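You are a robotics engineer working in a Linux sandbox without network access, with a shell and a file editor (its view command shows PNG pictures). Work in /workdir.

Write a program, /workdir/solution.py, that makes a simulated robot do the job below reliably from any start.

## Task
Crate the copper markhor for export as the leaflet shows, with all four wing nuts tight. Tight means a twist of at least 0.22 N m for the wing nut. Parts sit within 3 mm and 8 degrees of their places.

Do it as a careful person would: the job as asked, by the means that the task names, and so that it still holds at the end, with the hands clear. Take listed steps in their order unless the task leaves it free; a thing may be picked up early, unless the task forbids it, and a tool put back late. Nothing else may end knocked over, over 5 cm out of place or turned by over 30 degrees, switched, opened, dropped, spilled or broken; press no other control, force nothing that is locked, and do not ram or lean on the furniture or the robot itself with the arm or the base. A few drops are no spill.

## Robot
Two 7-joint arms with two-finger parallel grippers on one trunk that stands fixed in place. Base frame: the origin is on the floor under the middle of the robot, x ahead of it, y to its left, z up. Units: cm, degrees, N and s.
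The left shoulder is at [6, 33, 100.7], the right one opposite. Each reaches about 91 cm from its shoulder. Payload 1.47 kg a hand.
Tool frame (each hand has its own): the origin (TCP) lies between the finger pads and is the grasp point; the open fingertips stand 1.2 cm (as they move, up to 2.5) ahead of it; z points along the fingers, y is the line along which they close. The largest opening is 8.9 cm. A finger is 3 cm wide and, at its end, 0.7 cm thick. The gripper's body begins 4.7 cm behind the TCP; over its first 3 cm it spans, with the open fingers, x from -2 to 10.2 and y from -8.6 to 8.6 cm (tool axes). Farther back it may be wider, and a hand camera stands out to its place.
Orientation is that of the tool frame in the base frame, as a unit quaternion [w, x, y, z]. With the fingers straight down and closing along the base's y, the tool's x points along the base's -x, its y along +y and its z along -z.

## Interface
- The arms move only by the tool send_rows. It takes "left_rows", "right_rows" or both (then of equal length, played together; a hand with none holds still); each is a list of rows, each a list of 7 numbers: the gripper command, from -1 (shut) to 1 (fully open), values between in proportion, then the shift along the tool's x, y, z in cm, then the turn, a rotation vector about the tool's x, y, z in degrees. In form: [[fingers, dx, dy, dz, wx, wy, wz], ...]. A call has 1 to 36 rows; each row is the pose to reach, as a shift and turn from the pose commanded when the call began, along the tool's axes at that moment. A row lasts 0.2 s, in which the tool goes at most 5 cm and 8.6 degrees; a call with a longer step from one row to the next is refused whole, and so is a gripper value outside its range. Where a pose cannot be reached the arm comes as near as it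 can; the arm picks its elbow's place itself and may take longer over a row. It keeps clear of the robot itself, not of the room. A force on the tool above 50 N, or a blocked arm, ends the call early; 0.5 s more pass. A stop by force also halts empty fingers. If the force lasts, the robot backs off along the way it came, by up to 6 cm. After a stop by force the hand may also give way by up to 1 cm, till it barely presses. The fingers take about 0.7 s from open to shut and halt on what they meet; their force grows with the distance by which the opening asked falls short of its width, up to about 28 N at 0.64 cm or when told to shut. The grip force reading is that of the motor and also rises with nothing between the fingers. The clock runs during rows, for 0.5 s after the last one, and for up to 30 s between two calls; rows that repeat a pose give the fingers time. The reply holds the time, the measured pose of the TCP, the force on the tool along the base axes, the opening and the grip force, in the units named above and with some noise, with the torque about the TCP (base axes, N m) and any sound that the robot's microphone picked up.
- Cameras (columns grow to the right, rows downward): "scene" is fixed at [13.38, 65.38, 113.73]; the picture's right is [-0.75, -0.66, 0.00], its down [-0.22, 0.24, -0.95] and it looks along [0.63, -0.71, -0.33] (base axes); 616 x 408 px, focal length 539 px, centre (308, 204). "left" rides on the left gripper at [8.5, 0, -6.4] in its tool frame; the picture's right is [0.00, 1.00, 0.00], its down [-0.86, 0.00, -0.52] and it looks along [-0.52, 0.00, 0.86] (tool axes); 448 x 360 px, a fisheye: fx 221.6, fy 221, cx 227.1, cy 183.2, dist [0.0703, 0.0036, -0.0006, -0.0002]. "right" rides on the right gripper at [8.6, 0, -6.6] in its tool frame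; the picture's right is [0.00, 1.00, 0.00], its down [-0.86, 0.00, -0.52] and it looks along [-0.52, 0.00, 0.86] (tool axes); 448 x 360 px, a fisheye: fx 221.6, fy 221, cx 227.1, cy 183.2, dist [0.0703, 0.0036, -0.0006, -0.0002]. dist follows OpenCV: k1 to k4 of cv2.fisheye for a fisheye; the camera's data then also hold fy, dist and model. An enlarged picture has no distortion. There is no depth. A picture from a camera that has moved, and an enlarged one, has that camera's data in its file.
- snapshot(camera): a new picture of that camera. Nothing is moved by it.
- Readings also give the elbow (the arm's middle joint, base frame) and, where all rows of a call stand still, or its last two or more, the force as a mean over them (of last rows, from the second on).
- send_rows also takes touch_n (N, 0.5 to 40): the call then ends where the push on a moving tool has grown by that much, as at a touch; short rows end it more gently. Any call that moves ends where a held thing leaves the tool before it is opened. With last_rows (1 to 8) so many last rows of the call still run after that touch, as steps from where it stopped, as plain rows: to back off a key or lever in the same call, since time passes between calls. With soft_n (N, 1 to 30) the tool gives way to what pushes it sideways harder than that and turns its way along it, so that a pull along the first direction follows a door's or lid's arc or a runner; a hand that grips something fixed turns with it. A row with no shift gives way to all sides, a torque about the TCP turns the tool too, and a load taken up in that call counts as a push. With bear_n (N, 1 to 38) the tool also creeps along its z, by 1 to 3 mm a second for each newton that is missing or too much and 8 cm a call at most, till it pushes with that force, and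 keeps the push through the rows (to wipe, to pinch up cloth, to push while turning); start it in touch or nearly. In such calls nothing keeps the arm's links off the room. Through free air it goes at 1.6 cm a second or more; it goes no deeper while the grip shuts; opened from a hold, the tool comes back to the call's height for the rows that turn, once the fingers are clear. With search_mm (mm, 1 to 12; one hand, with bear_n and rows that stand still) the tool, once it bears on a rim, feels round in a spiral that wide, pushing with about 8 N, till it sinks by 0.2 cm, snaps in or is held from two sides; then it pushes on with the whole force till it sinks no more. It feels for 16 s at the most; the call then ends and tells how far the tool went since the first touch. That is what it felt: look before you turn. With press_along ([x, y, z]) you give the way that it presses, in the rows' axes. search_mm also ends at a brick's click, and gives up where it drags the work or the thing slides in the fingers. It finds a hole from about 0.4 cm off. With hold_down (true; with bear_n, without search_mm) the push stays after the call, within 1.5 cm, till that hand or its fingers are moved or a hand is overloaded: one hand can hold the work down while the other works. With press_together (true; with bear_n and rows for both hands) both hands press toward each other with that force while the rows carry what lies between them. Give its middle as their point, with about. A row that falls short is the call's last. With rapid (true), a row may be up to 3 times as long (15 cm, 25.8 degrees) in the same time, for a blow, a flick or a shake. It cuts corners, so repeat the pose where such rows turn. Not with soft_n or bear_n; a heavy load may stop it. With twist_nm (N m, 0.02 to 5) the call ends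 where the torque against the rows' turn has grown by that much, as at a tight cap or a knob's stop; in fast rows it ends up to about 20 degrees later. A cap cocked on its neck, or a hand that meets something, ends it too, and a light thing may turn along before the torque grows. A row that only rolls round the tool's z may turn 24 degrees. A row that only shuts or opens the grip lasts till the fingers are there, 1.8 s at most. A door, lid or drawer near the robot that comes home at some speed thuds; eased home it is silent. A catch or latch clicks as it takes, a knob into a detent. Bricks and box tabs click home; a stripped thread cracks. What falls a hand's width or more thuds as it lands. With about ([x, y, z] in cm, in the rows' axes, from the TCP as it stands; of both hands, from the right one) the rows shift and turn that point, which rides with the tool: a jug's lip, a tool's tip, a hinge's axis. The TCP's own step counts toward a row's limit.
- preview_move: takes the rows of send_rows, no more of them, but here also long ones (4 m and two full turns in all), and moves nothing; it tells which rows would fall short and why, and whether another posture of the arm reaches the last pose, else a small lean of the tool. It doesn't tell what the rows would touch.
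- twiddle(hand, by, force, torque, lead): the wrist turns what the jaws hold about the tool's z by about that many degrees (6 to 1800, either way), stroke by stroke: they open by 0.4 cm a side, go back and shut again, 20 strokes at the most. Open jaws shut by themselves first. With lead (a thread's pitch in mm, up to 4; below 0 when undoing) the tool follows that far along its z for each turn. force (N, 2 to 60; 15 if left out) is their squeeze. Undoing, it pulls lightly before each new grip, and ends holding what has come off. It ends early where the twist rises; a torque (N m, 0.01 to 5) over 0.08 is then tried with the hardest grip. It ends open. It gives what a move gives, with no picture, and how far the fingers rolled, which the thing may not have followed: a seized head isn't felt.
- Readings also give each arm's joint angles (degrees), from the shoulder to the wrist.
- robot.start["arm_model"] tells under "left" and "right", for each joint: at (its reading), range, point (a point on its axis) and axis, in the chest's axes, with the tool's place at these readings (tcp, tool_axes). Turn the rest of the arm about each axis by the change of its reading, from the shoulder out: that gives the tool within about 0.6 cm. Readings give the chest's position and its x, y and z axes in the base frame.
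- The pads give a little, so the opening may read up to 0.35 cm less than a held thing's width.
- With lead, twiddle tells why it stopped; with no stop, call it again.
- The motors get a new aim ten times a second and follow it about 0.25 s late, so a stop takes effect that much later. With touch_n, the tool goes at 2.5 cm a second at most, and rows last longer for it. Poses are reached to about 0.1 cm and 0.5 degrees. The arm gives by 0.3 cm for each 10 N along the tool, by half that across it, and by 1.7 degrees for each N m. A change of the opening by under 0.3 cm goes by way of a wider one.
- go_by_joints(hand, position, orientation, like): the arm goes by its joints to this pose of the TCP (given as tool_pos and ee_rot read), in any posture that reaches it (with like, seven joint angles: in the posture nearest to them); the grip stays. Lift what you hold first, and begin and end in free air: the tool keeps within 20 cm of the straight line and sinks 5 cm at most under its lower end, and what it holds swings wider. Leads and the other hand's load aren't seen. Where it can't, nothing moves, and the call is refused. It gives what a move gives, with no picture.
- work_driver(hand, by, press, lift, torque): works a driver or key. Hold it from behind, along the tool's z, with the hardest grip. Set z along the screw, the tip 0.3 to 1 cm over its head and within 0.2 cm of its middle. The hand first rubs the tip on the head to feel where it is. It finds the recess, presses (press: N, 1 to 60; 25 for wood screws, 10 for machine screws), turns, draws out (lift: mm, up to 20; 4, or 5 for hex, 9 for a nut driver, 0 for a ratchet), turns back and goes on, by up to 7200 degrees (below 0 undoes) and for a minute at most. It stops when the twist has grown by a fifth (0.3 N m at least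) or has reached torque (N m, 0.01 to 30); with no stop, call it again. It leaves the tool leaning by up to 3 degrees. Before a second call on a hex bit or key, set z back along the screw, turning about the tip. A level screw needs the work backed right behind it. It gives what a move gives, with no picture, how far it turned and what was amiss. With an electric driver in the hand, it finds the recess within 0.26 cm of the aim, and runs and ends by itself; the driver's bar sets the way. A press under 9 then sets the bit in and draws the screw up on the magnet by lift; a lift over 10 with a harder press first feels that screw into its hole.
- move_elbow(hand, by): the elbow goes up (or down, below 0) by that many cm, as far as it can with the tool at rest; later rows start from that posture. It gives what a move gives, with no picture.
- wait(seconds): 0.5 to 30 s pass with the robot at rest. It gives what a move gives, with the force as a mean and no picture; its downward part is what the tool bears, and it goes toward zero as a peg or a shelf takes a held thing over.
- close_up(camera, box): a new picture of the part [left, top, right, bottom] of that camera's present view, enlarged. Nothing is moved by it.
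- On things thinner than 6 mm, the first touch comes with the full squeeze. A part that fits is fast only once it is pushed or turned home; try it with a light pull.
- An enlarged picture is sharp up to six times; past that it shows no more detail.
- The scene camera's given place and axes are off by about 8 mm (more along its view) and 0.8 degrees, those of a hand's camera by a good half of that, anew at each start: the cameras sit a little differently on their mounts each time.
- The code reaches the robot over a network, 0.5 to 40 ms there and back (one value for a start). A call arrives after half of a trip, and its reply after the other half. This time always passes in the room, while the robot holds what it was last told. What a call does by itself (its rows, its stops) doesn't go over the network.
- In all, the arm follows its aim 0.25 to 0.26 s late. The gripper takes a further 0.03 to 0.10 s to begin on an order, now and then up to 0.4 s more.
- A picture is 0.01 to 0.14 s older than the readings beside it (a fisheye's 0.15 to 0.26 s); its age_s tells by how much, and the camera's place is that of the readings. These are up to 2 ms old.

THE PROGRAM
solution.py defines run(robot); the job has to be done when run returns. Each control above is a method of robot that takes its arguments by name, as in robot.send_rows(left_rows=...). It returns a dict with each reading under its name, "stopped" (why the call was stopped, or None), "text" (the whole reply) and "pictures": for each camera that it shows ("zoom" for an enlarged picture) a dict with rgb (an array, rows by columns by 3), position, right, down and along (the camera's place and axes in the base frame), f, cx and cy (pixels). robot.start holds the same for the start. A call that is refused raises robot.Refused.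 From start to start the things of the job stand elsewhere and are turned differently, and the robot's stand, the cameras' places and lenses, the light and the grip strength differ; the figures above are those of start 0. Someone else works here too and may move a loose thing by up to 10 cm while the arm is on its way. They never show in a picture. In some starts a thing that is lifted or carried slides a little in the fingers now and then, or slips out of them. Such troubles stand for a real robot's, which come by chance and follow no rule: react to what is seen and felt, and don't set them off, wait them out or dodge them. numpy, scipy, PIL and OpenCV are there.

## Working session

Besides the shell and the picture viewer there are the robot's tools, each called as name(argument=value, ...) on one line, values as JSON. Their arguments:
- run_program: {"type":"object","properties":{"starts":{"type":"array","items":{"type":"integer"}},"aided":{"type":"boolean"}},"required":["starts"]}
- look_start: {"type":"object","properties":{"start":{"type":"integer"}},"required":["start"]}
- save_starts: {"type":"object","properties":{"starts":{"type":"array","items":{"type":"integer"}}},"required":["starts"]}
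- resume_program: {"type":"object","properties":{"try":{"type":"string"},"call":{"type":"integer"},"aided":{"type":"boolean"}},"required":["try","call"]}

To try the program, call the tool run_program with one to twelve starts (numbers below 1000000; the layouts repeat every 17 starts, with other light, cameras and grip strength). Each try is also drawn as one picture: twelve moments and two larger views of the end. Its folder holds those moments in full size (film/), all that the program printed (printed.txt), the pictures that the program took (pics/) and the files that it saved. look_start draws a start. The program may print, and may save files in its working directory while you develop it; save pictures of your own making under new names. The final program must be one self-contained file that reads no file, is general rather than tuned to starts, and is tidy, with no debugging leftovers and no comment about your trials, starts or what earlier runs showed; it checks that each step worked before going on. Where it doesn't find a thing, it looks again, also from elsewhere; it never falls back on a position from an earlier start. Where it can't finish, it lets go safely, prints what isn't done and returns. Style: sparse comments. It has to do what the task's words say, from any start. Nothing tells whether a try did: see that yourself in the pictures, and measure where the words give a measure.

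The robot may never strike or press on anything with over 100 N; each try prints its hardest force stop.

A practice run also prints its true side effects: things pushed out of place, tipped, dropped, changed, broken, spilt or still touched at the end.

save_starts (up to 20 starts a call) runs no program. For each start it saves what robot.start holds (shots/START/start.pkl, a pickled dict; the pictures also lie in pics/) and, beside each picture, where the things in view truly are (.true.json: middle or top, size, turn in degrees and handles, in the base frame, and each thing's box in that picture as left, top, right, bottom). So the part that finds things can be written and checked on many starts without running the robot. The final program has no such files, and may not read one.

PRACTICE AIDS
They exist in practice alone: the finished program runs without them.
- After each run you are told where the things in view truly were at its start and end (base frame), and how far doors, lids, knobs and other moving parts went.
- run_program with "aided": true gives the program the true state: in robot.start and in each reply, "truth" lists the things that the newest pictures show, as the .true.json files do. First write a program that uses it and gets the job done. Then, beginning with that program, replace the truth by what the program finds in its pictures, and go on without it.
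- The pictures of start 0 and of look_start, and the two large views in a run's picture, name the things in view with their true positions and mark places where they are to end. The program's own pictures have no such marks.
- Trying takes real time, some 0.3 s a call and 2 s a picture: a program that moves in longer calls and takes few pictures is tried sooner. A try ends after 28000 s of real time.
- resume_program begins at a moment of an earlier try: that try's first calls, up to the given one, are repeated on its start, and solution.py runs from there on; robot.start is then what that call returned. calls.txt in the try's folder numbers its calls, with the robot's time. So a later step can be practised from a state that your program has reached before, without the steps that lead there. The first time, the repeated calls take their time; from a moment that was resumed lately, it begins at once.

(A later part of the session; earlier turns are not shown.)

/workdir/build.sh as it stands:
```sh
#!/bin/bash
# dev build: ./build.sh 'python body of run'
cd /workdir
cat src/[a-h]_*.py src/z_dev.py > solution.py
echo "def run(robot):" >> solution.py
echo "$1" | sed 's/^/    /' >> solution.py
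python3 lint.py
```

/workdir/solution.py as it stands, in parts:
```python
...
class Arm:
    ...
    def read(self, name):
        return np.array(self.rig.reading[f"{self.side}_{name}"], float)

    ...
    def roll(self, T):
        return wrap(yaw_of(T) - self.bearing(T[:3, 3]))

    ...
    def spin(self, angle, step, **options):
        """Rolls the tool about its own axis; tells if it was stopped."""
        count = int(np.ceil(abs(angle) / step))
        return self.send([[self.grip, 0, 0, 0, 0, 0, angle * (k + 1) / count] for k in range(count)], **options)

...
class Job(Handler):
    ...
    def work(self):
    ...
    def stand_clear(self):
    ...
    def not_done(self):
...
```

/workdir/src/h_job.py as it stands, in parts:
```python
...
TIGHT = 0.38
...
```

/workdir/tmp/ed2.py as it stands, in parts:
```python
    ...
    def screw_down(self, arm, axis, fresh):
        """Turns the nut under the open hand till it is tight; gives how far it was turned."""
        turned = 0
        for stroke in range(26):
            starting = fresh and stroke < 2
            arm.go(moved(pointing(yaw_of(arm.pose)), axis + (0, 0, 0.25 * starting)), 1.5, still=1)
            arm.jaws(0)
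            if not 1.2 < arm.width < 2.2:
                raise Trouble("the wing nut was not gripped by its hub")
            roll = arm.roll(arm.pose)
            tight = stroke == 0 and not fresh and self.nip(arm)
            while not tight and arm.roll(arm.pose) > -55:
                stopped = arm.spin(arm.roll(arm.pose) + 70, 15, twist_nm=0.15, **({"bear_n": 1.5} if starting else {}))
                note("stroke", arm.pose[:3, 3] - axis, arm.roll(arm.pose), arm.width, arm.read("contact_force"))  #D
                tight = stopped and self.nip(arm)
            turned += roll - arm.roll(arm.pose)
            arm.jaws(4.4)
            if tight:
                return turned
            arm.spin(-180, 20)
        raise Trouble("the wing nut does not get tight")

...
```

```bash
cd /workdir; cat src/g_hands.py
```

```text
# ---------------------------------------------------------------- handling things

class Grip:
    """The tool's pose in a thing's axes. With a skew, the thing turns into the jaws as they shut."""

    def __init__(self, point, width, tilt=0, cost=0, spread=1.2, azimuth=0, lean=0, skew=None):
        self.width, self.opening, self.cost, self.skew = width, min(width + spread, OPEN), cost, skew
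        self.hold = moved(pointing(azimuth, tilt, lean), point) @ pose((0, 0, -fingertip(width)))
        self.aim = self.hold if skew is None else skew @ self.hold

    def slid(self, hold):
        """The nearest hold that the flat pads allow."""
        off = inverse(self.hold) @ hold
        return self.hold @ pose(off[:3, 3] * (1, 0, 1), turn_of(off) * (0, 1, 0))


def slat_grips(half):
    return [Grip((x, 0, 1.7), 0.59, 0, (half - x) / 30 + abs(lean) / 50, 1.4 + abs(lean) / 40,
                 skew=pose((0, 0, 2.4), (lean, 0, 0)) @ pose((0, 0, -2.4)) if lean else None)
            for x in np.arange(half - 3.2, 0, -0.5) for lean in range(-48, 49, 4)]


def edge_grips(half, sign):
    """Grips across the width of a slat that lies flat or aslant, which leave room for the other hand."""
    return [Grip((x, -sign * (0.24 - 1.5 * sine(abs(tilt)) + 1.3 * sine(abs(roll))), TIER / 2), 2.66, 0,
                 abs(x) / 30 + abs(tilt) / 40 + abs(roll) / 60, azimuth=tilt, lean=roll - 90 * sign)
            for x in np.arange(half - 7, 3 - half, -1) for tilt in (0, -12, 12) for roll in range(-20, 21, 10)]


def wing_grips(tilts):
    """Grips across the wing tips of a nut that lies on its side."""
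    return [Grip(apply(pose((0, 0, 1.1), (tilt - 90, 0, 0)), (0, 0.62 - (tilt - 90) / 150, 0.9)), 3.3, tilt,
                 azimuth=90, skew=flat(yaw=roll)) for tilt in tilts for roll in range(-20, 21, 5)]


# For each kind: the usual hand, grips, the height from which it has to fit closely, how it may
# lie in the hand, the force that seats it, and how far it may end off (x, y, height, angle).
Handling = namedtuple("Handling", "side grips entry slack force limits")
HANDLING = {
    "foam": Handling("right", [Grip((x, 0, 0.4 + 1.5 * sine(tilt)), 5.6, tilt, abs(x - 0.4) / 20 + tilt / 200, 1.0)
                               for x in np.arange(-3.5, 4, 0.5) for tilt in (10, 16, 22, 28)],
                     FLOOR + 1, (0.5, 0.1, 0.5, 0.5, 5, 0.5), 4, (0.3, 0.3, 0.4, 7)),
    "markhor": Handling("right", [Grip((-1.95, 4.37, -0.96 + 1.5 * sine(tilt)), 6.5, tilt, abs(tilt - 16) / 100, 1.3,
                                       azimuth) for tilt in (10, 16, 22) for azimuth in (0, 180)],
                        6.6, (0.5, 0.5, 0.5, 8, 8, 8), 2.5, (0.3, 0.3, 0.7, 7)),
    "post": Handling("left", [Grip((0, 0, 5.2), 2.58, tilt, tilt / 200) for tilt in (0, 8, 15, 22, 30)],
                     ROD_TOP, (0.3, 0.1, 0.3, 1, 3, 1), 5, (0.6, 0.6, 0.6, 7)),
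    "long slat": Handling("left", slat_grips(8.6), LID_SEAT, (0.5, 0.1, 0.5, 2, 5, 0.7), 5, (1.5, 0.5, 0.6, 7)),
    "short slat": Handling("left", slat_grips(5.6), LID_SEAT, (0.5, 0.1, 0.5, 2, 5, 0.7), 5, (1.5, 0.5, 0.6, 7)),
    "lid": Handling("right", [Grip((3, 0, 1.1 + 1.5 * sine(abs(tilt)) + 2 * sine(abs(lean))), 2.72, tilt,
                                   abs(tilt) / 150 + abs(lean) / 40, 1.6, lean=lean)
                              for tilt in range(-30, 31, 10) for lean in range(-8, 9, 4)],
                    ROD_TOP, (0.3, 0.1, 0.3, 2, 4, 1), 5, (0.6, 0.6, 0.5, 7)),
    "wing nut": Handling("right", [Grip((0, 0, 0.35), 1.41)],
                         ROD_TOP, (0.3, 0.1, 0.2, 0.5, 1.5, 8), 4, (0.6, 0.6, 0.7, 180)),
}

# Grips with which a fallen or distant part is stood on a free spot, and its lean when it is let go.
RIGHTING = {
    "post": [([Grip((np.sign(tilt) * (1.1 - 1.5 * sine(90 - tilt)), 0, 4.5), 2.58, tilt, abs(tilt - 50) / 400)
               for tilt in (-45, -35, 50, 60)], (0, 0, 0))],
    "wing nut": [(wing_grips([90]), (-28, 0, 0)),
                 (wing_grips([106, 114, 122]), (-88, 0, 0)),
                 ([Grip((1.5 * sine(90 - tilt) - 0.5, 0, 0.12 + 1.5 * sine(tilt)), 1.41, tilt,
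                        (tilt + abs(yaw)) / 200, 1.2 + abs(yaw) / 25, skew=flat(yaw=yaw))
                   for tilt in (0, 15, 30) for yaw in range(-50, 51, 25)], (0, 0, 0)),
                 ([Grip(apply(flat(yaw=90 + yaw), (1.5 * sine(90 - tilt) - 0.9, 0, 0.12 + 1.5 * sine(tilt))),
                        3.4 * sine(90 - yaw), tilt, (tilt + abs(yaw)) / 200, azimuth=90 + yaw)
                   for tilt in (20, 32) for yaw in range(-24, 25, 12)], (0, 0, 0))],
}

# A slat's way into the grooves: shift toward the hand, shift sideways, heights of the far and the near end.
SWEEP = [(0.12, -0.25, 0.35, 1.25), (0.12, -0.25, 0.05, 0.95), (0.12, 0.25, -0.55, 0.35),
         (0, 0.15, -0.8, 0.1), (0, -0.15, -1.25, -0.35), (0, 0, -1.6, -1.6)]

ON_TOP = "lid", "wing nut"
Plan = namedtuple("Plan", "arm thing turn grip goal")


class Handler(Bench):
    def __init__(self, robot):
        super().__init__(robot)
        self.spots, self.misses = [], []

    def obstacles(self, but=None):
        things = Thing("bench", self.home), *self.things(but)
        return np.concatenate([np.c_[apply(t.pose, t.shape.hull[:, :3]), t.shape.hull[:, 3]] for t in things])

    def room(self, tool, width, balls):
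        """The gap between the hand and the obstacles, at this pose and on its way there."""
        boxes = hand_boxes(width)
        gap = apply(tool, corners_of(boxes))[:, 2].min() - self.table + 0.1
        for T in *(lifted(tool, rise) for rise in (0, 1.5, 3, 5)), tool @ pose((0, 0, -4)):
            points = apply(inverse(T), balls[:, :3])
            near = ((points > (-7, -9, -25)) & (points < (12, 9, 4.5))).all(1)
            if near.any() and gap > -0.3:
                gap = min(gap, -(depth_in(points[near], boxes) + balls[near, 3]).max())
        return gap

    def roomiest(self, arm, poses, hold, width, rise, balls):
        """The index of the pose at which the hand has most room, and that room; grips that failed count against it."""
        merits = [-9]
        for tool in (T @ hold for T in poses):
            cost = abs(arm.roll(tool)) / 3000 + 0.4 * sum(apart(tool, miss) < 1 for miss in self.misses)
            merits.append(min(self.room(tool, width, balls), 0.7) - cost if arm.can_take(tool, rise) else -9)
        return np.argmax(merits) - 1, max(merits)

    def choose(self, arms, thing, grips, goals, rise=2):
        """The best way for the first arm that can to take the thing to one of the goals."""
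        best, plan, balls = -np.inf, None, self.obstacles(thing)
        starts = [thing.pose @ turn for turn in thing.shape.turns]
        for arm, grip in itertools.product(arms, sorted(grips, key=lambda grip: grip.cost)):
            if plan and (plan.arm is not arm or 0.7 - grip.cost <= best):
                break
            i, room = self.roomiest(arm, starts, grip.aim, grip.opening, 3, balls)
            if room > -0.15 and room - grip.cost > best:
                j, end_room = self.roomiest(arm, goals, grip.hold, grip.width + 0.9, rise, balls)
                room = min(room, end_room + 0.2)
                if room > -0.15 and room - grip.cost > best:
                    best, plan = room - grip.cost, Plan(arm, thing, thing.shape.turns[i], grip, goals[j])
        plan and note("choose", thing.kind, plan.arm.side, plan.grip.aim, plan.goal, best + plan.grip.cost)  #D
        return plan

    def free_places(self, thing, rest):
        """Poses at which the thing has room on the table, on spots where other parts stood at first."""
        balls = np.concatenate([apply(t.pose, np.r_[t.shape.hull[:, :3], t.shape.inner])
                                for t in (Thing("bench", self.home), *self.things(thing))])
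        tree = cKDTree(balls[:, :2])
        places = [flat(*spot, self.table, yaw) @ rest for spot in self.spots for yaw in range(0, 360, 30)]
        return [T for T in places if tree.query(apply(T, thing.shape.hull[:, :3])[:, :2])[0].min() > 2.5]

    def grasp(self, plan):
        arm, thing, turn, grip, _ = plan
        thing.pose = thing.pose @ turn
        self.park(self.other(arm))
        self.fly(arm, arm.reachable(thing.pose @ grip.aim @ pose((0, 0, -6))), grip.opening)
        self.check(arm, thing)
        goal = thing.pose @ grip.aim
        before = goal @ pose((0, 0, -3))
        arm.travel(before)
        arm.settle(before, within=0.1)
        if arm.push(goal, 5) < 0.45:
            arm.jaws(0)
        note("gripped", thing.kind, arm.width, inverse(goal) @ arm.pose, arm.read("contact_force"))  #D
        if arm.grip > -1 or abs(arm.width - grip.width) > 0.15 + 0.1 * grip.width:
            self.misses.append(goal)
            arm.jaws(grip.opening)
            arm.go(before, 1.5)
            raise Trouble(f"the {thing.kind} was not gripped")
        arm.held, arm.clasp, arm.hold = thing, grip, grip.slid(grip.hold @ inverse(goal) @ arm.pose)

    def pick(self, plan):
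        self.grasp(plan)
        plan.arm.travel(plan.arm.reachable(lifted(plan.arm.pose, 2.2)), 1.5)

    def carry(self, arm, goal):
        """Takes the held thing to the goal, no higher than it has to go."""
        thing, end = arm.held, goal @ arm.hold
        if norm((arm.pose - end)[:2, 3]) < 1 and norm(turn_of(inverse(end) @ arm.pose)) < 10:
            return arm.travel(end)
        load = np.r_[apply(inverse(arm.hold), thing.shape.hull[:, :3]), corners_of(hand_boxes(arm.width))]
        balls, way, needs = self.obstacles(thing), [], []
        tree = cKDTree(balls[:, :2])
        for s in np.linspace(0, 1, 41):
            T = arm.between(arm.pose, end, s, max(s - 0.25, 0) / 0.75)
            T[2, 3] = self.table + 2.2 - (apply(T, load)[:, 2].min() - T[2, 3])
            T[0, 3] += max(self.home[0, 3] + TABLE_DEPTH[0] + 9 - T[0, 3], 0) * sine(180 * s) ** 0.5 * (s < 1)
            for _ in range(2):
                T = arm.reachable(T)
                points = apply(T, load)
                pairs = tree.sparse_distance_matrix(cKDTree(points[:, :2]), 2.5, output_type="ndarray")
                T = lifted(T, np.max(balls[pairs["i"], 2:].sum(1) + 1.3 - points[pairs["j"], 2], initial=0))
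            way.append(T)
            needs.append(T[2, 3])
        needs = maximum_filter1d([max(needs[0], arm.pose[2, 3]), *needs[1:-1], max(needs[-1], end[2, 3])], 3)
        heights = np.minimum(np.maximum.accumulate(needs), np.maximum.accumulate(needs[::-1])[::-1])
        way = [arm.reachable(lifted(T, z - T[2, 3])) for T, z in zip(way, heights)]
        if way[0][2, 3] > arm.pose[2, 3] + 0.3:
            arm.travel(way[0], 3)
        arm.follow(way, 3)
        arm.arrived(way[-1])
        if apart(arm.pose, end) > 0.3:
            arm.travel(end, 3)

    def release(self, arm, rise=3):
        if arm.held:
            arm.held.pose = arm.load
        arm.jaws(arm.width + 1)
        arm.travel(arm.reachable(lifted(arm.pose, rise)), 2)

    def set_down(self, arm, goal):
        thing = arm.held
        self.carry(arm, lifted(goal, 1.2))
        arm.push(lifted(goal @ arm.hold, -0.3), 3)
        self.release(arm)
        thing.pose, thing.strayed = goal, True

    def let_go(self, arm):
        """Puts down what the hand holds, on a free spot if it can, and rises."""
        if arm.held in self.loose:
            places = self.free_places(arm.held, standing(arm.held.kind))
            index, room = self.roomiest(arm, places, arm.hold, arm.width + 1, 2, self.obstacles(arm.held))
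            if room > -0.15:
                self.set_down(arm, places[index])
        if arm.held:
            arm.push(lifted(arm.pose, self.table + 2.5 - arm.pose[2, 3]), 4)
        if arm.grip == -1 and arm.width > 0.15:
            self.release(arm)
        self.rise(arm)

    def hand_over(self, slat, goals, rise):
        """Takes a slat that lies flat by its edges and passes it to the other hand; gives that hand's plan."""
        half = slat.shape.bounds[1, 0]
        grip = Grip((half - 3.2, 0, 1.7), 0.59, spread=2)
        nearer = self.nearer_arm(slat.middle)
        for giver in nearer, self.other(nearer):
            taker = self.other(giver)
            meeting = pose(self.crate[:3, 3] + (2, 21 * giver.sign, 13), (45 * giver.sign, 0, 0))
            first = self.choose([giver], slat, edge_grips(half, giver.sign), [meeting], 0)
            index, room = self.roomiest(taker, goals, grip.hold, grip.width + 0.9, rise, self.obstacles(slat))
            if first and room > -0.35:
                second = Plan(taker, slat, np.eye(4), grip, goals[index])
                self.pick(first)
                self.carry(giver, meeting)
                slat.pose = giver.load
                self.fly(taker, slat.pose @ grip.hold @ pose((0, 0, -14)))
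                self.grasp(second)
                giver.jaws(giver.width + 1.5)
                giver.travel(giver.pose @ pose((0, 0, -7)), 2)
                self.park(giver)
                return second

    def stand_up(self, thing):
        """Moves a part that cannot be used as it lies to a free spot, upright; tells whether there was a way."""
        nearer = self.nearer_arm(thing.middle)
        for grips, lean in RIGHTING.get(thing.kind, []):
            rest = thing.shape.resting(lean)
            plan = self.choose([nearer, self.other(nearer)], thing, grips, self.free_places(thing, rest))
            if plan:
                self.pick(plan)
                self.set_down(plan.arm, plan.goal)
                thing.pose = plan.goal @ inverse(rest)
                if any(lean):
                    self.loose.remove(thing)
                    self.examine(plan.arm, thing)
                return True
        return False

    def hook(self, arm, thing, way):
        """A pose with the shut fingers behind the thing, and a free stroke that takes it along the way."""
        line = thing.middle - np.arange(1, 18, 0.3)[:, None] * unit(way)
        bottom = max(apply(thing.pose, thing.shape.body)[:, 2].min(), self.table) + 0.12
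        everything, others = self.obstacles(), self.obstacles(thing)
        slants = (0, 0), (15, 0), (30, 0), (10, 25), (10, -25), (45, 0), (10, 42), (10, -42)
        for gap, slant, yaw in itertools.product((2.2, 3.5, 5), slants, (0, 30, -30, 60, -60, 90, -90)):
            tool = moved(pointing(yaw, *slant), line[np.argmax(thing.gap(line) > gap)]) @ pose((0, 0, -fingertip(0)))
            tool = lifted(tool, bottom - apply(tool, corners_of(gripper_boxes(0)))[:, 2].min())
            stroke = way + (gap - 1.2) * unit(way)
            if (arm.can_take(tool, 4) and all(apart(tool, miss) > 1 for miss in self.misses)
                    and self.room(tool, 0, everything) > 0.1
                    and all(self.room(moved(tool, step), 0, others) > 0.1 for step in along((0, 0, 0), stroke, 1))):
                return tool, stroke

    def pull(self, thing):
        """Draws a part to where it is nearer and has more room."""
        arm, tree = self.nearer_arm(thing.middle), cKDTree(self.obstacles(thing)[:, :2])
        hull, haven = apply(thing.pose, thing.shape.hull[:, :3]), self.home[:3, 3] + (-14, 27 * arm.sign, 0)

        def drawback(way):
            gaps = [tree.query((hull + s * way)[:, :2])[0].min() for s in (0.3, 0.6, 1)]
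            return norm(thing.middle + way - haven) / 2 - np.minimum(gaps, 4).sum()

        for way in sorted((apply(flat(yaw=yaw), (5, 0, 0)) for yaw in range(0, 360, 20)), key=drawback)[:10]:
            if hook := self.hook(arm, thing, way):
                tool, stroke = hook
                self.park(self.other(arm))
                self.fly(arm, lifted(tool, 2), 0)
                arm.push(tool, 3)
                arm.go(moved(arm.pose, stroke), 0.4, touch_n=8)
                note("pulled", way, tool, arm.pose[:3, 3] - tool[:3, 3], arm.read("contact_force"))  #D
                arm.travel(moved(arm.pose, (0, 0, 1) - unit(way)), 1)
                self.misses.append(tool)
                thing.pose = moved(thing.pose, way)
                self.loose.remove(thing)
                return self.hunt(thing.middle, [thing])
        raise Trouble(f"the {thing.kind} is out of reach")

    def measure_held(self, arm, close, rod=None):
        """Measures the crate, and how the tool now sits on the thing that it holds."""
        thing, arm.hold = arm.held, arm.clasp.slid(arm.hold)
        thing.pose = arm.load
        views = self.both_views(arm, thing, close)
        if rod is not None:
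            self.tie(views, self.crate @ rod, thing)
        pitched = [arm.pose @ pose(turn=(0, sign * pitch, 0)) @ inverse(arm.hold)
                   for pitch in (5, 10, 16, 24) for sign in SIGNS]
        self.sight(thing, views, HANDLING[thing.kind].slack, pitched)
        arm.hold = inverse(thing.pose) @ arm.pose

    def sits(self, thing, place):
        off = thing.shape.misfit(thing.pose, self.crate @ place)
        norm(off[:2]) < 3 and note("  off", thing.kind, off)  #D
        return (off < HANDLING[thing.kind].limits).all()

    def thread(self, arm, mouth, side):
        """Dips a slat's far end and sweeps each end in turn over its groove; tells whether both went in."""
        slat = arm.held
        half = slat.shape.bounds[1, 0]
        way = [mouth @ pose((u, side * v, (far + near) / 2), (0, np.degrees((far - near) / 2 / half), 0)) @ arm.hold
               for u, v, far, near in SWEEP]
        arm.settle(way[0], apply(inverse(arm.hold), (-half, 0, 0)), 0.08)
        arm.follow(way[1:], 0.25, touch_n=6)
        note("swept", inverse(mouth) @ arm.load, arm.read("contact_force"))  #D
        self.measure_held(arm, close=True)
        ends = apply(inverse(mouth) @ slat.pose, [(-half, 0, 0), (half, 0, 0)])
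        note("ends", ends)  #D
        return (ends[:, 2] < -0.3).all() and (abs(ends[:, 1]) < 0.6).all()

    def lower(self, arm, goal, force, search):
        """Lowers the held thing to the goal, feeling for the hole where it is told to; tells whether it got there."""
        below = lifted(goal @ arm.hold, -0.5)
        for _ in range(3):
            arm.push(below, force)
            left = (arm.pose - below)[2, 3] - 0.5
            note("down", inverse(goal) @ arm.load, arm.read("contact_force"))  #D
            if left < 0.25 or not search or not arm.feel_in(3, 3):
                break
        return left < 0.25 or not search and left < 0.6 and arm.push(below, 2 * force) < 0.85

    def seat(self, arm, place):
        """Brings the held thing into its place."""
        thing = arm.held
        kind, handling = thing.kind, HANDLING[thing.kind]
        drop = handling.entry - place[2, 3]
        for side in 1, -1, 1, -1, 1:
            self.carry(arm, lifted(self.crate @ place, drop + 0.8))
            self.measure_held(arm, kind in ON_TOP, flat(*place[:2, 3]) if kind == "wing nut" else None)
            goal = self.crate @ place
            if "slat" in kind:
                entered = self.thread(arm, lifted(goal, drop), side)
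                down = entered and self.lower(arm, flat(*thing.pose[:2, 3], goal[2, 3], yaw_of(thing.pose)), 5, False)
            else:
                arm.settle(lifted(goal @ arm.hold, drop + 0.4), inverse(arm.hold)[:3, 3])
                down = self.lower(arm, goal, handling.force, search=handling.entry == ROD_TOP)
            if down and kind in ON_TOP:
                self.measure_held(arm, close=True)
                down = self.sits(thing, place)
            if down:
                return
            arm.travel(lifted(arm.pose, goal[2, 3] + drop + 0.8 - arm.load[2, 3]), 1.5)
        raise Trouble(f"the {kind} does not go into its place")
```

```bash
cd /workdir; cat src/h_job.py; cat lint.py
```

```text
# ---------------------------------------------------------------- the job

LEAFLET = [("foam", flat(0, 0, FLOOR)), ("markhor", flat(0, -0.58, 5.6)),
           *[("post", flat(*corner, FLOOR)) for corner in CORNERS[::-1]],
           *[step for z in (FLOOR, FLOOR + TIER) for step in
             [("long slat", flat(side * ROD_X, 0, z, 90)) for side in SIGNS] +
             [("short slat", flat(0, side * ROD_Y, z)) for side in SIGNS]],
           ("lid", flat(0, 0, LID_SEAT, 90)),
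           *[("wing nut", flat(*CORNERS[k], LID_TOP + 0.35)) for k in (0, 3, 1, 2)]]
WORKPLACE = flat(-18.2)
SEARCH_AREAS = (-12, 22), (6, 27), (-10, 0), (-12, -24), (4, -28), (-8, 38), (-8, -40), (8, 5)
TIGHT = 0.38


class Job(Handler):
    def __init__(self, robot):
        super().__init__(robot)
        self.wanted, self.tight = None, 0

    def look_round(self):
        self.find_pallet()
        self.crate = self.home = self.calibrate(self.right)
        self.table = self.crate[2, 3]
        middle = self.crate[:2, 3]
        self.survey(self.right, ("foam", "markhor"), middle + (-15, 0), (14, 24))
        self.survey(self.right, ("lid", "wing nut"), middle + (-3, -28), (24, 22))
        self.left.offset = (self.crate - self.calibrate(self.left))[:3, 3]
        self.survey(self.left, ("post", "long slat", "short slat"), middle + (-3, 27), (26, 22))
        self.spots = [thing.middle[:2] for thing in self.loose if "slat" not in thing.kind]

    def stock(self, kind):
        """The loose parts of the kind, those that have strayed first; searches the table if there is none."""
        areas = list(SEARCH_AREAS)
        side = self.rig.arms[HANDLING[kind].side].sign
        while not any(thing.kind == kind for thing in self.loose):
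            if not areas:
                raise Impasse(f"a {kind} was not found")
            dx, dy = areas.pop(0)
            self.hunt(self.home[:3, 3] + (dx, side * dy, 0))
        things = [thing for thing in self.loose if thing.kind == kind]
        return sorted(things, key=lambda thing: (not thing.strayed, apart(thing.pose, self.crate)))

    def fetch(self, kind, place):
        """Takes a part in hand in such a way that it can go to the place; gives the plan."""
        handling = HANDLING[kind]
        usual, rise = self.rig.arms[handling.side], handling.entry - place[2, 3] + 1
        for _ in range(5):
            goals = [self.crate @ place @ turn for turn in SHAPES[kind].turns if tilt_of(turn) < 1]
            things = self.stock(kind)
            for thing in things:
                self.wanted = thing
                grips = [grip for grip in handling.grips if grip.skew is None or thing.upright]
                plan = self.choose([usual, self.other(usual)], thing, grips, goals, rise)
                if plan:
                    if kind in ON_TOP:
                        self.look_at_crate(plan.arm)
                        self.watch(plan.arm)
                    self.pick(plan)
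                elif "slat" in kind:
                    plan = self.hand_over(thing, goals, rise)
                if plan:
                    return plan
                if self.stand_up(thing):
                    break
            else:
                self.wanted = things[0]
                self.pull(things[0])
        raise Trouble(f"there is no way to grip the {kind}")

    def install(self, kind, place):
        thing = next((t for t in self.stock(kind) if self.sits(t, place)), None)
        if not thing:
            arm, thing, _, _, goal = self.fetch(kind, place)
            x, y, z = place[:3, 3]
            yaw = yaw_of(place) + round(wrap(yaw_of(goal) - yaw_of(self.crate @ place)) / 90) * 90
            if kind == "wing nut":
                z, yaw = ROD_TOP - 0.6, arm.bearing(goal[:3, 3]) + 110 - yaw_of(self.crate)
            self.seat(arm, flat(x, y, z, yaw))
            self.release(arm, max(HANDLING[kind].entry - z + 0.8, 3))
            thing.pose = self.crate @ flat(x, y, z, yaw)
            self.sight(thing, self.both_views(arm, thing, kind in ON_TOP), (0.3, 0.3, 0.5, 3, 3, 3))
            if not self.sits(thing, place):
                raise Trouble(f"the {kind} does not sit in its place")
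        self.loose.remove(thing)
        self.built.append(thing)
        thing.place, self.wanted, self.tight = place, None, 0

    def take_back(self, thing):
        """Counts a part as loose again."""
        self.built.remove(thing)
        self.loose.append(thing)
        thing.strayed, self.wanted = True, thing

    def review_markhor(self, arm):
        """Sees whether the markhor, after a jolt, still lies in its place."""
        for markhor in self.fitted("markhor"):
            self.look_at_crate(arm)
            self.take_back(markhor)
            markhor.pose = self.crate @ markhor.place
            self.sight(markhor, self.both_views(arm, markhor, close=False), (0.5, 0.5, 0.3, 5, 5, 8))
            if self.sits(markhor, markhor.place):
                self.install("markhor", markhor.place)

    def move_both(self, shift, count, **options):
        t = np.arange(1, count + 1) / count
        rows = {f"{arm.side}_rows": [[arm.grip, *(np.array(shift) @ arm.pose[:3, :3] * s).tolist(), 0, 0, 0]
                                     for s in t * t * (3 - 2 * t)] for arm in (self.left, self.right)}
        if self.rig.call("send_rows", **rows, **options):
            raise Trouble("the pallet met something")

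    def draw_near(self):
        """Lifts the pallet out of its cleats by two rods and sets it down within easy reach."""
        grips = {self.left: Grip((-ROD_X, ROD_Y, 6.5), 0.6, azimuth=-10),
                 self.right: Grip((ROD_X, -ROD_Y, 7), 0.6, 22, azimuth=14)}
        goals = {}
        for arm, grip in grips.items():
            self.look_at_crate(arm)
            goals[arm] = self.crate @ grip.hold
        for arm in self.right, self.left:
            self.fly(arm, goals[arm], 3)
            arm.settle(goals[arm], within=0.08)
        self.left.grip = self.right.grip = -1
        self.move_both((0, 0, 0), 1)
        note("rods", self.left.width, self.right.width)  #D
        if any(abs(arm.width - 0.6) > 0.2 for arm in grips):
            raise Trouble("the pallet's rods were not gripped")
        pallet, shift = Thing("pallet", self.crate), (self.home @ WORKPLACE - self.crate)[:3, 3] * (1, 1, 0)
        for arm in grips:
            arm.held, arm.hold = pallet, inverse(self.crate) @ arm.pose
        try:
            self.move_both((0, 0, 1.3), 5)
            if abs(self.left.read("contact_force")[2] - self.right.read("contact_force")[2]) > 4.5:
                self.move_both((0, 0, -1.1), 5)
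                raise Trouble("the pallet slid in the fingers")
            self.move_both(shift, 18, touch_n=9)
            self.move_both((0, 0, -1.3), 8)
        finally:
            self.crate = self.level(self.left.load)
        for arm in grips:
            arm.grip, arm.held = -0.3, None
        self.move_both((0, 0, 0), 1)
        self.move_both((0, 0, 7), 5)
        self.review_markhor(self.right)

    def sight_nut(self, arm, nut):
        """Measures a nut on its rod, whichever way its wings point."""
        self.rig.rest()
        start = self.crate @ nut.place
        view = arm.camera.take(apply(start, 1.3 * nut.shape.corners))
        fits = [fit(nut.shape, start @ flat(0, 0, z, yaw), [view], (0.08, 0.08, 0.4, 0, 0, 10), 0.4)
                for z in (-0.3, 0.3) for yaw in range(0, 180, 20)]
        T, shares = max(fits, key=lambda one: one[1].mean())
        note("nut", shares, inverse(start) @ T)  #D
        show(view, nut.kind, T)  #D
        if shares.mean() < 0.55:
            self.take_back(nut)
            raise Trouble("a wing nut is not on its rod")
        return T

    def hold_crate(self, arm):
        """Presses on the lid's end, so that the crate does not turn with a nut."""
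        spot = apply(self.crate, (0, 8.3 * arm.sign, LID_TOP + 1.5))
        tool = moved(pointing(yaw_of(self.crate), 0, -30 * arm.sign), spot) @ pose((0, 0, -fingertip(0)))
        if apart(arm.pose, tool) > 4:
            self.fly(arm, tool, 0)
            arm.push(lifted(tool, -2), 3)
            arm.send([[arm.grip] + [0] * 6] * 6, bear_n=8, hold_down=True, press_along=(-arm.pose[2, :3]).tolist())
            note("holding", arm.pose[:3, 3] - tool[:3, 3], arm.read("contact_force"))  #D

    def nip(self, arm):
        """Turns the nut in steps while the wrist can; gives the twist, or None if the nut runs freely."""
        self.hold_crate(self.other(arm))
        twist, idle = 0, 0
        while twist < TIGHT and arm.roll(arm.pose) > -75:
            arm.spin(np.interp(twist, (0.09, 0.13, 0.22, TIGHT - 0.04), (4, 10, 9, 3)), 4)
            twist = arm.read("wrist_torque")[2]
            if twist > TIGHT - 0.02:
                twist = arm.twist()
            note("step", arm.roll(arm.pose), twist, arm.width)  #D
            idle = idle + 1 if twist < 0.09 else 0
            if idle > 8:
                return None
        return twist

    def screw_down(self, arm, axis, fresh):
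        """Turns the nut under the open hand till it is tight; gives how far it was turned."""
        turned, twist = 0, None if fresh else 0
        for stroke in range(28):
            starting = fresh and stroke < 2
            goal = moved(pointing(yaw_of(arm.pose)), axis + (0, 0, 0.25 * starting))
            if apart(arm.pose, goal) > 0.08:
                arm.go(goal, 1.5, still=1)
            arm.jaws(0)
            if not 1.2 < arm.width < 2.2:
                raise Trouble("the wing nut was not gripped by its hub")
            roll, press = arm.roll(arm.pose), {"bear_n": 1.5} if starting else {}
            while (twist or 0) < TIGHT and arm.roll(arm.pose) > -60:
                if twist is not None or arm.spin(arm.roll(arm.pose) + 70, 15 if starting else 21, twist_nm=0.17, **press):
                    twist = self.nip(arm)
                note("stroke", arm.pose[:3, 3] - axis, arm.roll(arm.pose), arm.width, arm.read("contact_force"))  #D
            turned += roll - arm.roll(arm.pose)
            arm.jaws(4.4)
            if (twist or 0) >= TIGHT:
                return turned
            arm.spin(-180, 23)
        raise Trouble("the wing nut does not get tight")

    def tighten(self, nut):
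        """Runs the nut down and tightens it, and counts the nuts in a row that were about tight already."""
        arm = self.left if nut.place[1, 3] > 0 else self.right
        self.look_at_crate(arm)
        top = apply(self.crate @ nut.place, (0, 0, 7))
        self.fly(arm, moved(pointing(arm.bearing(top) + 45), top), 4.4)
        T = self.sight_nut(arm, nut)
        fresh = T[2, 3] > self.crate[2, 3] + LID_TOP + 0.48
        yaw = yaw_of(arm.pose) + wrap(yaw_of(T) - yaw_of(arm.pose), 180)
        on_lid = moved(pointing(yaw), (*T[:2, 3], self.crate[2, 3] + LID_TOP + fingertip(4.4)))
        arm.travel(lifted(on_lid, 2.5))
        left = arm.push(lifted(on_lid, -0.6), 3) - 0.6
        note("lid felt", left)  #D
        if left > 0.6:
            raise Trouble("the fingers met something at the wing nut")
        turned = self.screw_down(arm, on_lid[:3, 3] + (0, 0, left + 0.6), fresh)
        self.tight = self.tight + 1 if turned < 100 and not fresh else 0
        for hand in arm, self.other(arm):
            hand.travel(lifted(hand.pose, 4), 2)
        self.built.append(self.built.pop(self.built.index(nut)))

    def put_back(self):
        """Carries the crate by its handle back between the cleats."""
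        arm = self.right
        self.look_at_crate(arm)
        grips = [Grip((0, 0, LID_SEAT + 1.1 + 1.5 * sine(tilt)), 2.72, tilt, azimuth=90, lean=lean)
                 for tilt in range(10, 41, 5) for lean in (0, 4, -4)]
        grip = next((g for g in grips if all(arm.can_take(T @ g.hold, 5) for T in (self.home, self.crate))), grips[-3])
        goal = self.crate @ grip.hold
        self.fly(arm, goal @ pose((0, 0, -3)), 4.3)
        arm.settle(goal @ pose((0, 0, -3)), within=0.1)
        arm.push(goal, 5)
        arm.jaws(0)
        if abs(arm.width - grip.width) > 0.4:
            raise Trouble("the crate's handle was not gripped")
        arm.held, arm.hold = Thing("pallet", self.crate), inverse(self.crate) @ arm.pose
        try:
            arm.travel(lifted(arm.pose, 1.8), 1)
            arm.travel(lifted(self.home @ arm.hold, 1.8), 2)
        finally:
            self.crate = self.level(arm.load)
        self.rig.rest()
        self.crate = arm.load
        arm.hold = inverse(self.fit_crate(arm, (0.5, 0.5, 0.5, 1, 1, 2))) @ arm.pose
        self.crate = self.home
        for x, y in sorted(itertools.product((0, -0.25, 0.25), repeat=2), key=norm):
            goal = self.home @ flat(x, y) @ arm.hold
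            arm.settle(lifted(goal, 1.2), inverse(arm.hold)[:3, 3], 0.08)
            left = arm.push(lifted(goal, -0.5), 12) - 0.5
            note("set", arm.pose[:3, 3] - goal[:3, 3], arm.read("contact_force"))  #D
            if left < 0.3:
                break
        arm.jaws(4.3)
        arm.travel(arm.pose @ pose((0, 0, -4)), 1.5)
        self.look_at_crate(arm)
        note("home", inverse(self.home) @ self.crate)  #D
        if not self.stands_at(self.home, 1):
            raise Trouble("the crate does not stand between its cleats")

    def stands_at(self, goal, within):
        return (SHAPES["pallet"].misfit(self.crate, goal) < (within, within, 0.4, 20)).all()

    def to_fit(self):
        return [(kind, place) for kind, place in LEAFLET if all(thing.place is not place for thing in self.built)]

    def advance(self):
        """Does the first thing that is not done yet; tells whether there was one."""
        steps = self.to_fit()
        if steps and len(self.built) == 2 and steps[0][0] == "post" and not self.stands_at(self.home @ WORKPLACE, 3):
            self.draw_near()
        elif steps:
            self.install(*steps[0])
        elif self.tight < 4:
            self.tighten(self.fitted("wing nut")[0])
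        elif not self.stands_at(self.home, 1):
            self.put_back()
        else:
            return False
        return True

    def recover(self):
        """Frees both hands, then looks where the crate and the parts are now."""
        for arm in self.left, self.right:
            self.let_go(arm)
        lost, self.wanted = self.wanted, None
        self.look_at_crate(self.nearer_arm(self.crate[:3, 3]))
        if lost in self.loose:
            self.loose.remove(lost)
            self.hunt(lost.middle, [lost])
        if len(self.built) <= 6:
            self.review_markhor(self.right)

    def work(self):
        self.look_round()
        setbacks = 0
        for _ in range(70):
            try:
                if setbacks:
                    self.recover()
                if not self.advance():
                    return
                setbacks = 0
                save_state(self)  #D
            except Trouble as trouble:
                print(f"Setback: {trouble}.")
                note("TROUBLE", trouble)  #D
                setbacks += 1
                if setbacks > 6:
                    raise
        raise Impasse("there were too many setbacks")

    def stand_clear(self):
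        for arm in self.left, self.right:
            try:
                if self.table:
                    self.let_go(arm)
                self.park(arm)
            except Trouble:
                arm.jaws(OPEN)

    def not_done(self):
        steps = [f"fitting the {kind}" for kind in dict(self.to_fit())]
        if self.tight < 4:
            steps.append("tightening the wing nuts")
        if self.home is not None and not self.stands_at(self.home, 1):
            steps.append("putting the crate back")
        return ", ".join(steps)


import ast,builtins,dis,types,re
src=open('solution.py').read(); code=compile(src,'s','exec'); G={'__name__':'x'}; exec(code,G)
def walk(c):
    for i in dis.get_instructions(c):
        if i.opname=='LOAD_GLOBAL' and i.argval not in G and not hasattr(builtins,i.argval): print('UNDEFINED',i.argval,c.co_name)
    for k in c.co_consts:
        if isinstance(k,types.CodeType): walk(k)
walk(code)
tree=ast.parse(src)
defs={n.name for n in ast.walk(tree) if isinstance(n,ast.FunctionDef)}|{n.attr for n in ast.walk(tree) if isinstance(n,ast.Attribute) and isinstance(n.ctx,ast.Store)}
for n in ast.walk(tree):
    if isinstance(n,ast.Attribute) and isinstance(n.value,ast.Name) and n.value.id in('self','arm','thing','grip','job','giver','taker','view') and n.attr not in defs and n.attr!='__dict__': print('ATTR?',n.value.id,n.attr,n.lineno)
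```

```bash
cd /workdir; cat > src/i_run.py <<'EOF'
def run(robot):
    job = Job(robot)
    try:
        job.work()
        print("The markhor is crated and all four wing nuts are tight.")
    except Exception as reason:
        print(f"Stopped: {reason}. Not done: {job.not_done()}.")
    job.stand_clear()
EOF
cat > final.sh <<'EOF'
#!/bin/bash
cd /workdir
cat src/[a-i]_*.py | grep -v '#D$' > solution.py
python3 lint.py
awk 'length>120{print "LONG " FNR ": " length}' solution.py
wc -l solution.py
EOF
chmod +x final.sh; ./final.sh; python3 -m pyflakes solution.py 2>&1 | head; python3 -m pycodestyle --max-line-length=120 solution.py 2>&1 | head; grep -n "note(\|show(\|save_state" solution.py; ls runs | tail -5
```

```text
LONG 1647: 122
1787 solution.py
python3.13: No module named pyflakes
python3.13: No module named pycodestyle
031_start9
032_start11
032_start12
033_start11
033_start12
```

```bash
cd /workdir; sed -n 1647p solution.py; python3 - <<'EOF'
p='src/h_job.py'; s=open(p).read()
old='''            roll, press = arm.roll(arm.pose), {"bear_n": 1.5} if starting else {}
            while (twist or 0) < TIGHT and arm.roll(arm.pose) > -60:
                if twist is not None or arm.spin(arm.roll(arm.pose) + 70, 15 if starting else 21, twist_nm=0.17, **press):
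'''
new='''            roll = arm.roll(arm.pose)
            step, press = (15, {"bear_n": 1.5}) if starting else (21, {})
            while (twist or 0) < TIGHT and arm.roll(arm.pose) > -60:
                if twist is not None or arm.spin(arm.roll(arm.pose) + 70, step, twist_nm=0.17, **press):
'''
assert old in s; open(p,'w').write(s.replace(old,new))
EOF
./final.sh; ./build.sh 'job=make_job(robot); dev(job.work); job.stand_clear()'; tail -5 solution.py
```

```text
                if twist is not None or arm.spin(arm.roll(arm.pose) + 70, 15 if starting else 21, twist_nm=0.17, **press):
1788 solution.py
        _DROP['want'][k]-=1; _DROP.update(arm=plan.arm,kind=k); _DROP['in']=int(_DROP['rng'].integers(_DROP.get('from',2),_DROP['rows']))
Handler.grasp=_grasp2
def seed_of(robot): return int(robot.start['pictures']['scene']['rgb'].sum())
def run(robot):
    job=make_job(robot); dev(job.work); job.stand_clear()
```

run_program(starts=[13,14])

```text
start 13: the program ran to its end; ended at 2122 s after 1611 calls; force stops 0; side effects: none; picture: runs/034_start13/film.png
truly, at the start (base frame, cm): foam bed middle [59.3, 4.4, 75.6], turned -74.0 degrees; copper markhor miniature middle [59.2, -14.0, 76.0], turned 6.0 degrees; grooved post middle [52.4, 19.0, 77.7], turned -89.0 degrees; grooved post middle [69.3, 11.5, 77.7], turned -110.0 degrees; grooved post middle [63.5, 19.3, 77.7], turned -97.0 degrees; grooved post middle [68.7, 18.0, 77.7], turned -100.0 degrees; long slat middle [73.9, 27.1, 75.8], turned -86.0 degrees; long slat middle [88.0, 27.1, 75.8], turned -81.0 degrees; long slat middle [76.9, 30.3, 75.8], turned -91.0 degrees; long slat middle [84.0, 25.0, 75.8], turned -90.0 degrees; short slat middle [56.0, 31.5, 75.8],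 turned -90.0 degrees; short slat middle [59.5, 31.5, 75.8], turned -90.0 degrees; short slat middle [63.0, 31.5, 75.8], turned -90.0 degrees; short slat middle [66.5, 31.5, 75.8], turned -90.0 degrees; crate lid middle [76.8, -38.2, 75.2], turned -106.0 degrees; wing nut middle [57.8, -25.9, 74.9], turned -64.0 degrees
truly, at the end (base frame, cm): foam bed middle [75.4, -4.9, 77.8], turned -90.0 degrees; copper markhor miniature middle [75.3, -5.4, 79.6], turned 0.0 degrees; grooved post middle [81.8, -14.4, 79.9], turned -90.0 degrees; grooved post middle [81.8, 4.4, 79.9], turned -89.0 degrees; grooved post middle [69.1, 4.5, 79.9], turned -92.0 degrees; grooved post middle [69.0, -14.3, 79.9], turned 180.0 degrees; long slat middle [69.0, -4.9, 78.0], turned 90.0 degrees; long slat middle [69.0, -4.9, 81.7], turned -90.0 degrees; long slat middle [81.8, -4.9, 78.0], turned 90.0 degrees; long slat middle [81.8, -4.9, 81.7], turned -90.0 degrees; short slat middle [75.4, -14.4, 78.0], turned 179.0 degrees; short slat middle [75.4, 4.4, 78.0], turned 0.0 degrees; short slat middle [75.3, -14.4, 81.7], turned 179.0 degrees; short slat middle [75.4, 4.4, 81.7], turned 0.0 degrees; crate lid middle [75.4, -4.9, 84.8], turned 90.0 degrees; wing nut middle [68.9, -14.3, 85.3], turned -38.0 degrees
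Setback: the long slat slipped out of the left hand.
Setback: the wing nut was not gripped.

start 14: the program ran to its end; ended at 2803 s after 1915 calls; force stops 0; side effects: none; picture: runs/034_start14/film.png
truly, at the start (base frame, cm): foam bed middle [60.2, 4.8, 75.6], turned -88.0 degrees; copper markhor miniature middle [60.1, -8.1, 76.0], turned -5.0 degrees; grooved post middle [57.9, 20.2, 77.7], turned -84.0 degrees; grooved post middle [73.0, 9.5, 77.7], turned -97.0 degrees; grooved post middle [66.9, 20.8, 77.7], turned -75.0 degrees; grooved post middle [58.7, 14.3, 77.7], turned -109.0 degrees; long slat middle [72.4, 21.2, 75.8], turned -103.0 degrees; long slat middle [77.0, 25.0, 75.8], turned -90.0 degrees; long slat middle [86.3, 23.5, 75.8], turned -90.0 degrees; long slat middle [84.0, 25.0, 75.8], turned -90.0 degrees; short slat middle [56.0, 31.5, 75.8], turned -90.0 degrees; short slat middle [59.5, 31.5, 75.8], turned -90.0 degrees; short slat middle [63.0, 31.5, 75.8], turned -90.0 degrees; short slat middle [66.5, 31.5, 75.8], turned -90.0 degrees; crate lid middle [71.5, -33.5, 75.2], turned -92.0 degrees; wing nut middle [60.2, -26.3, 74.9], turned -78.0 degrees
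truly, at the end (base frame, cm): foam bed middle [75.3, -4.8, 78.2], turned -90.0 degrees; copper markhor miniature middle [75.2, -5.3, 79.9], turned 0.0 degrees; grooved post middle [69.0, 4.5, 79.9], turned -94.0 degrees; grooved post middle [81.7, -14.2, 80.5], turned -88.0 degrees; grooved post middle [69.0, -14.2, 80.5], turned 179.0 degrees; grooved post middle [81.7, 4.5, 79.9], turned -88.0 degrees; long slat middle [81.7, -4.8, 82.0], turned 90.0 degrees; long slat middle [81.7, -4.9, 78.4], turned -90.0 degrees; long slat middle [87.9, 23.5, 74.3], turned -90.0 degrees; long slat middle [70.0, -14.1, 74.3], turned -113.0 degrees; short slat middle [75.3, -14.3, 78.6], turned 180.0 degrees; short slat middle [75.4, 4.4, 78.1], turned 0.0 degrees; short slat middle [75.3, -14.2, 82.3], turned 180.0 degrees; short slat middle [75.4, 4.6, 81.7], turned 0.0 degrees; crate lid middle [75.4, -4.8, 85.1], turned -90.0 degrees; wing nut middle [68.9, -14.0, 85.9], turned -53.0 degrees
Setback: the long slat was not gripped.
Setback: the left arm did not get where it was sent.
Setback: the long slat was not gripped.
Setback: the crate does not stand between its cleats.
Setback: the crate does not stand between its cleats.
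Setback: the crate does not stand between its cleats.
Setback: the crate does not stand between its cleats.
Setback: the crate does not stand between its cleats.
Setback: the crate does not stand between its cleats.
Setback: the crate does not stand between its cleats.
FAILED the crate does not stand between its cleats
```

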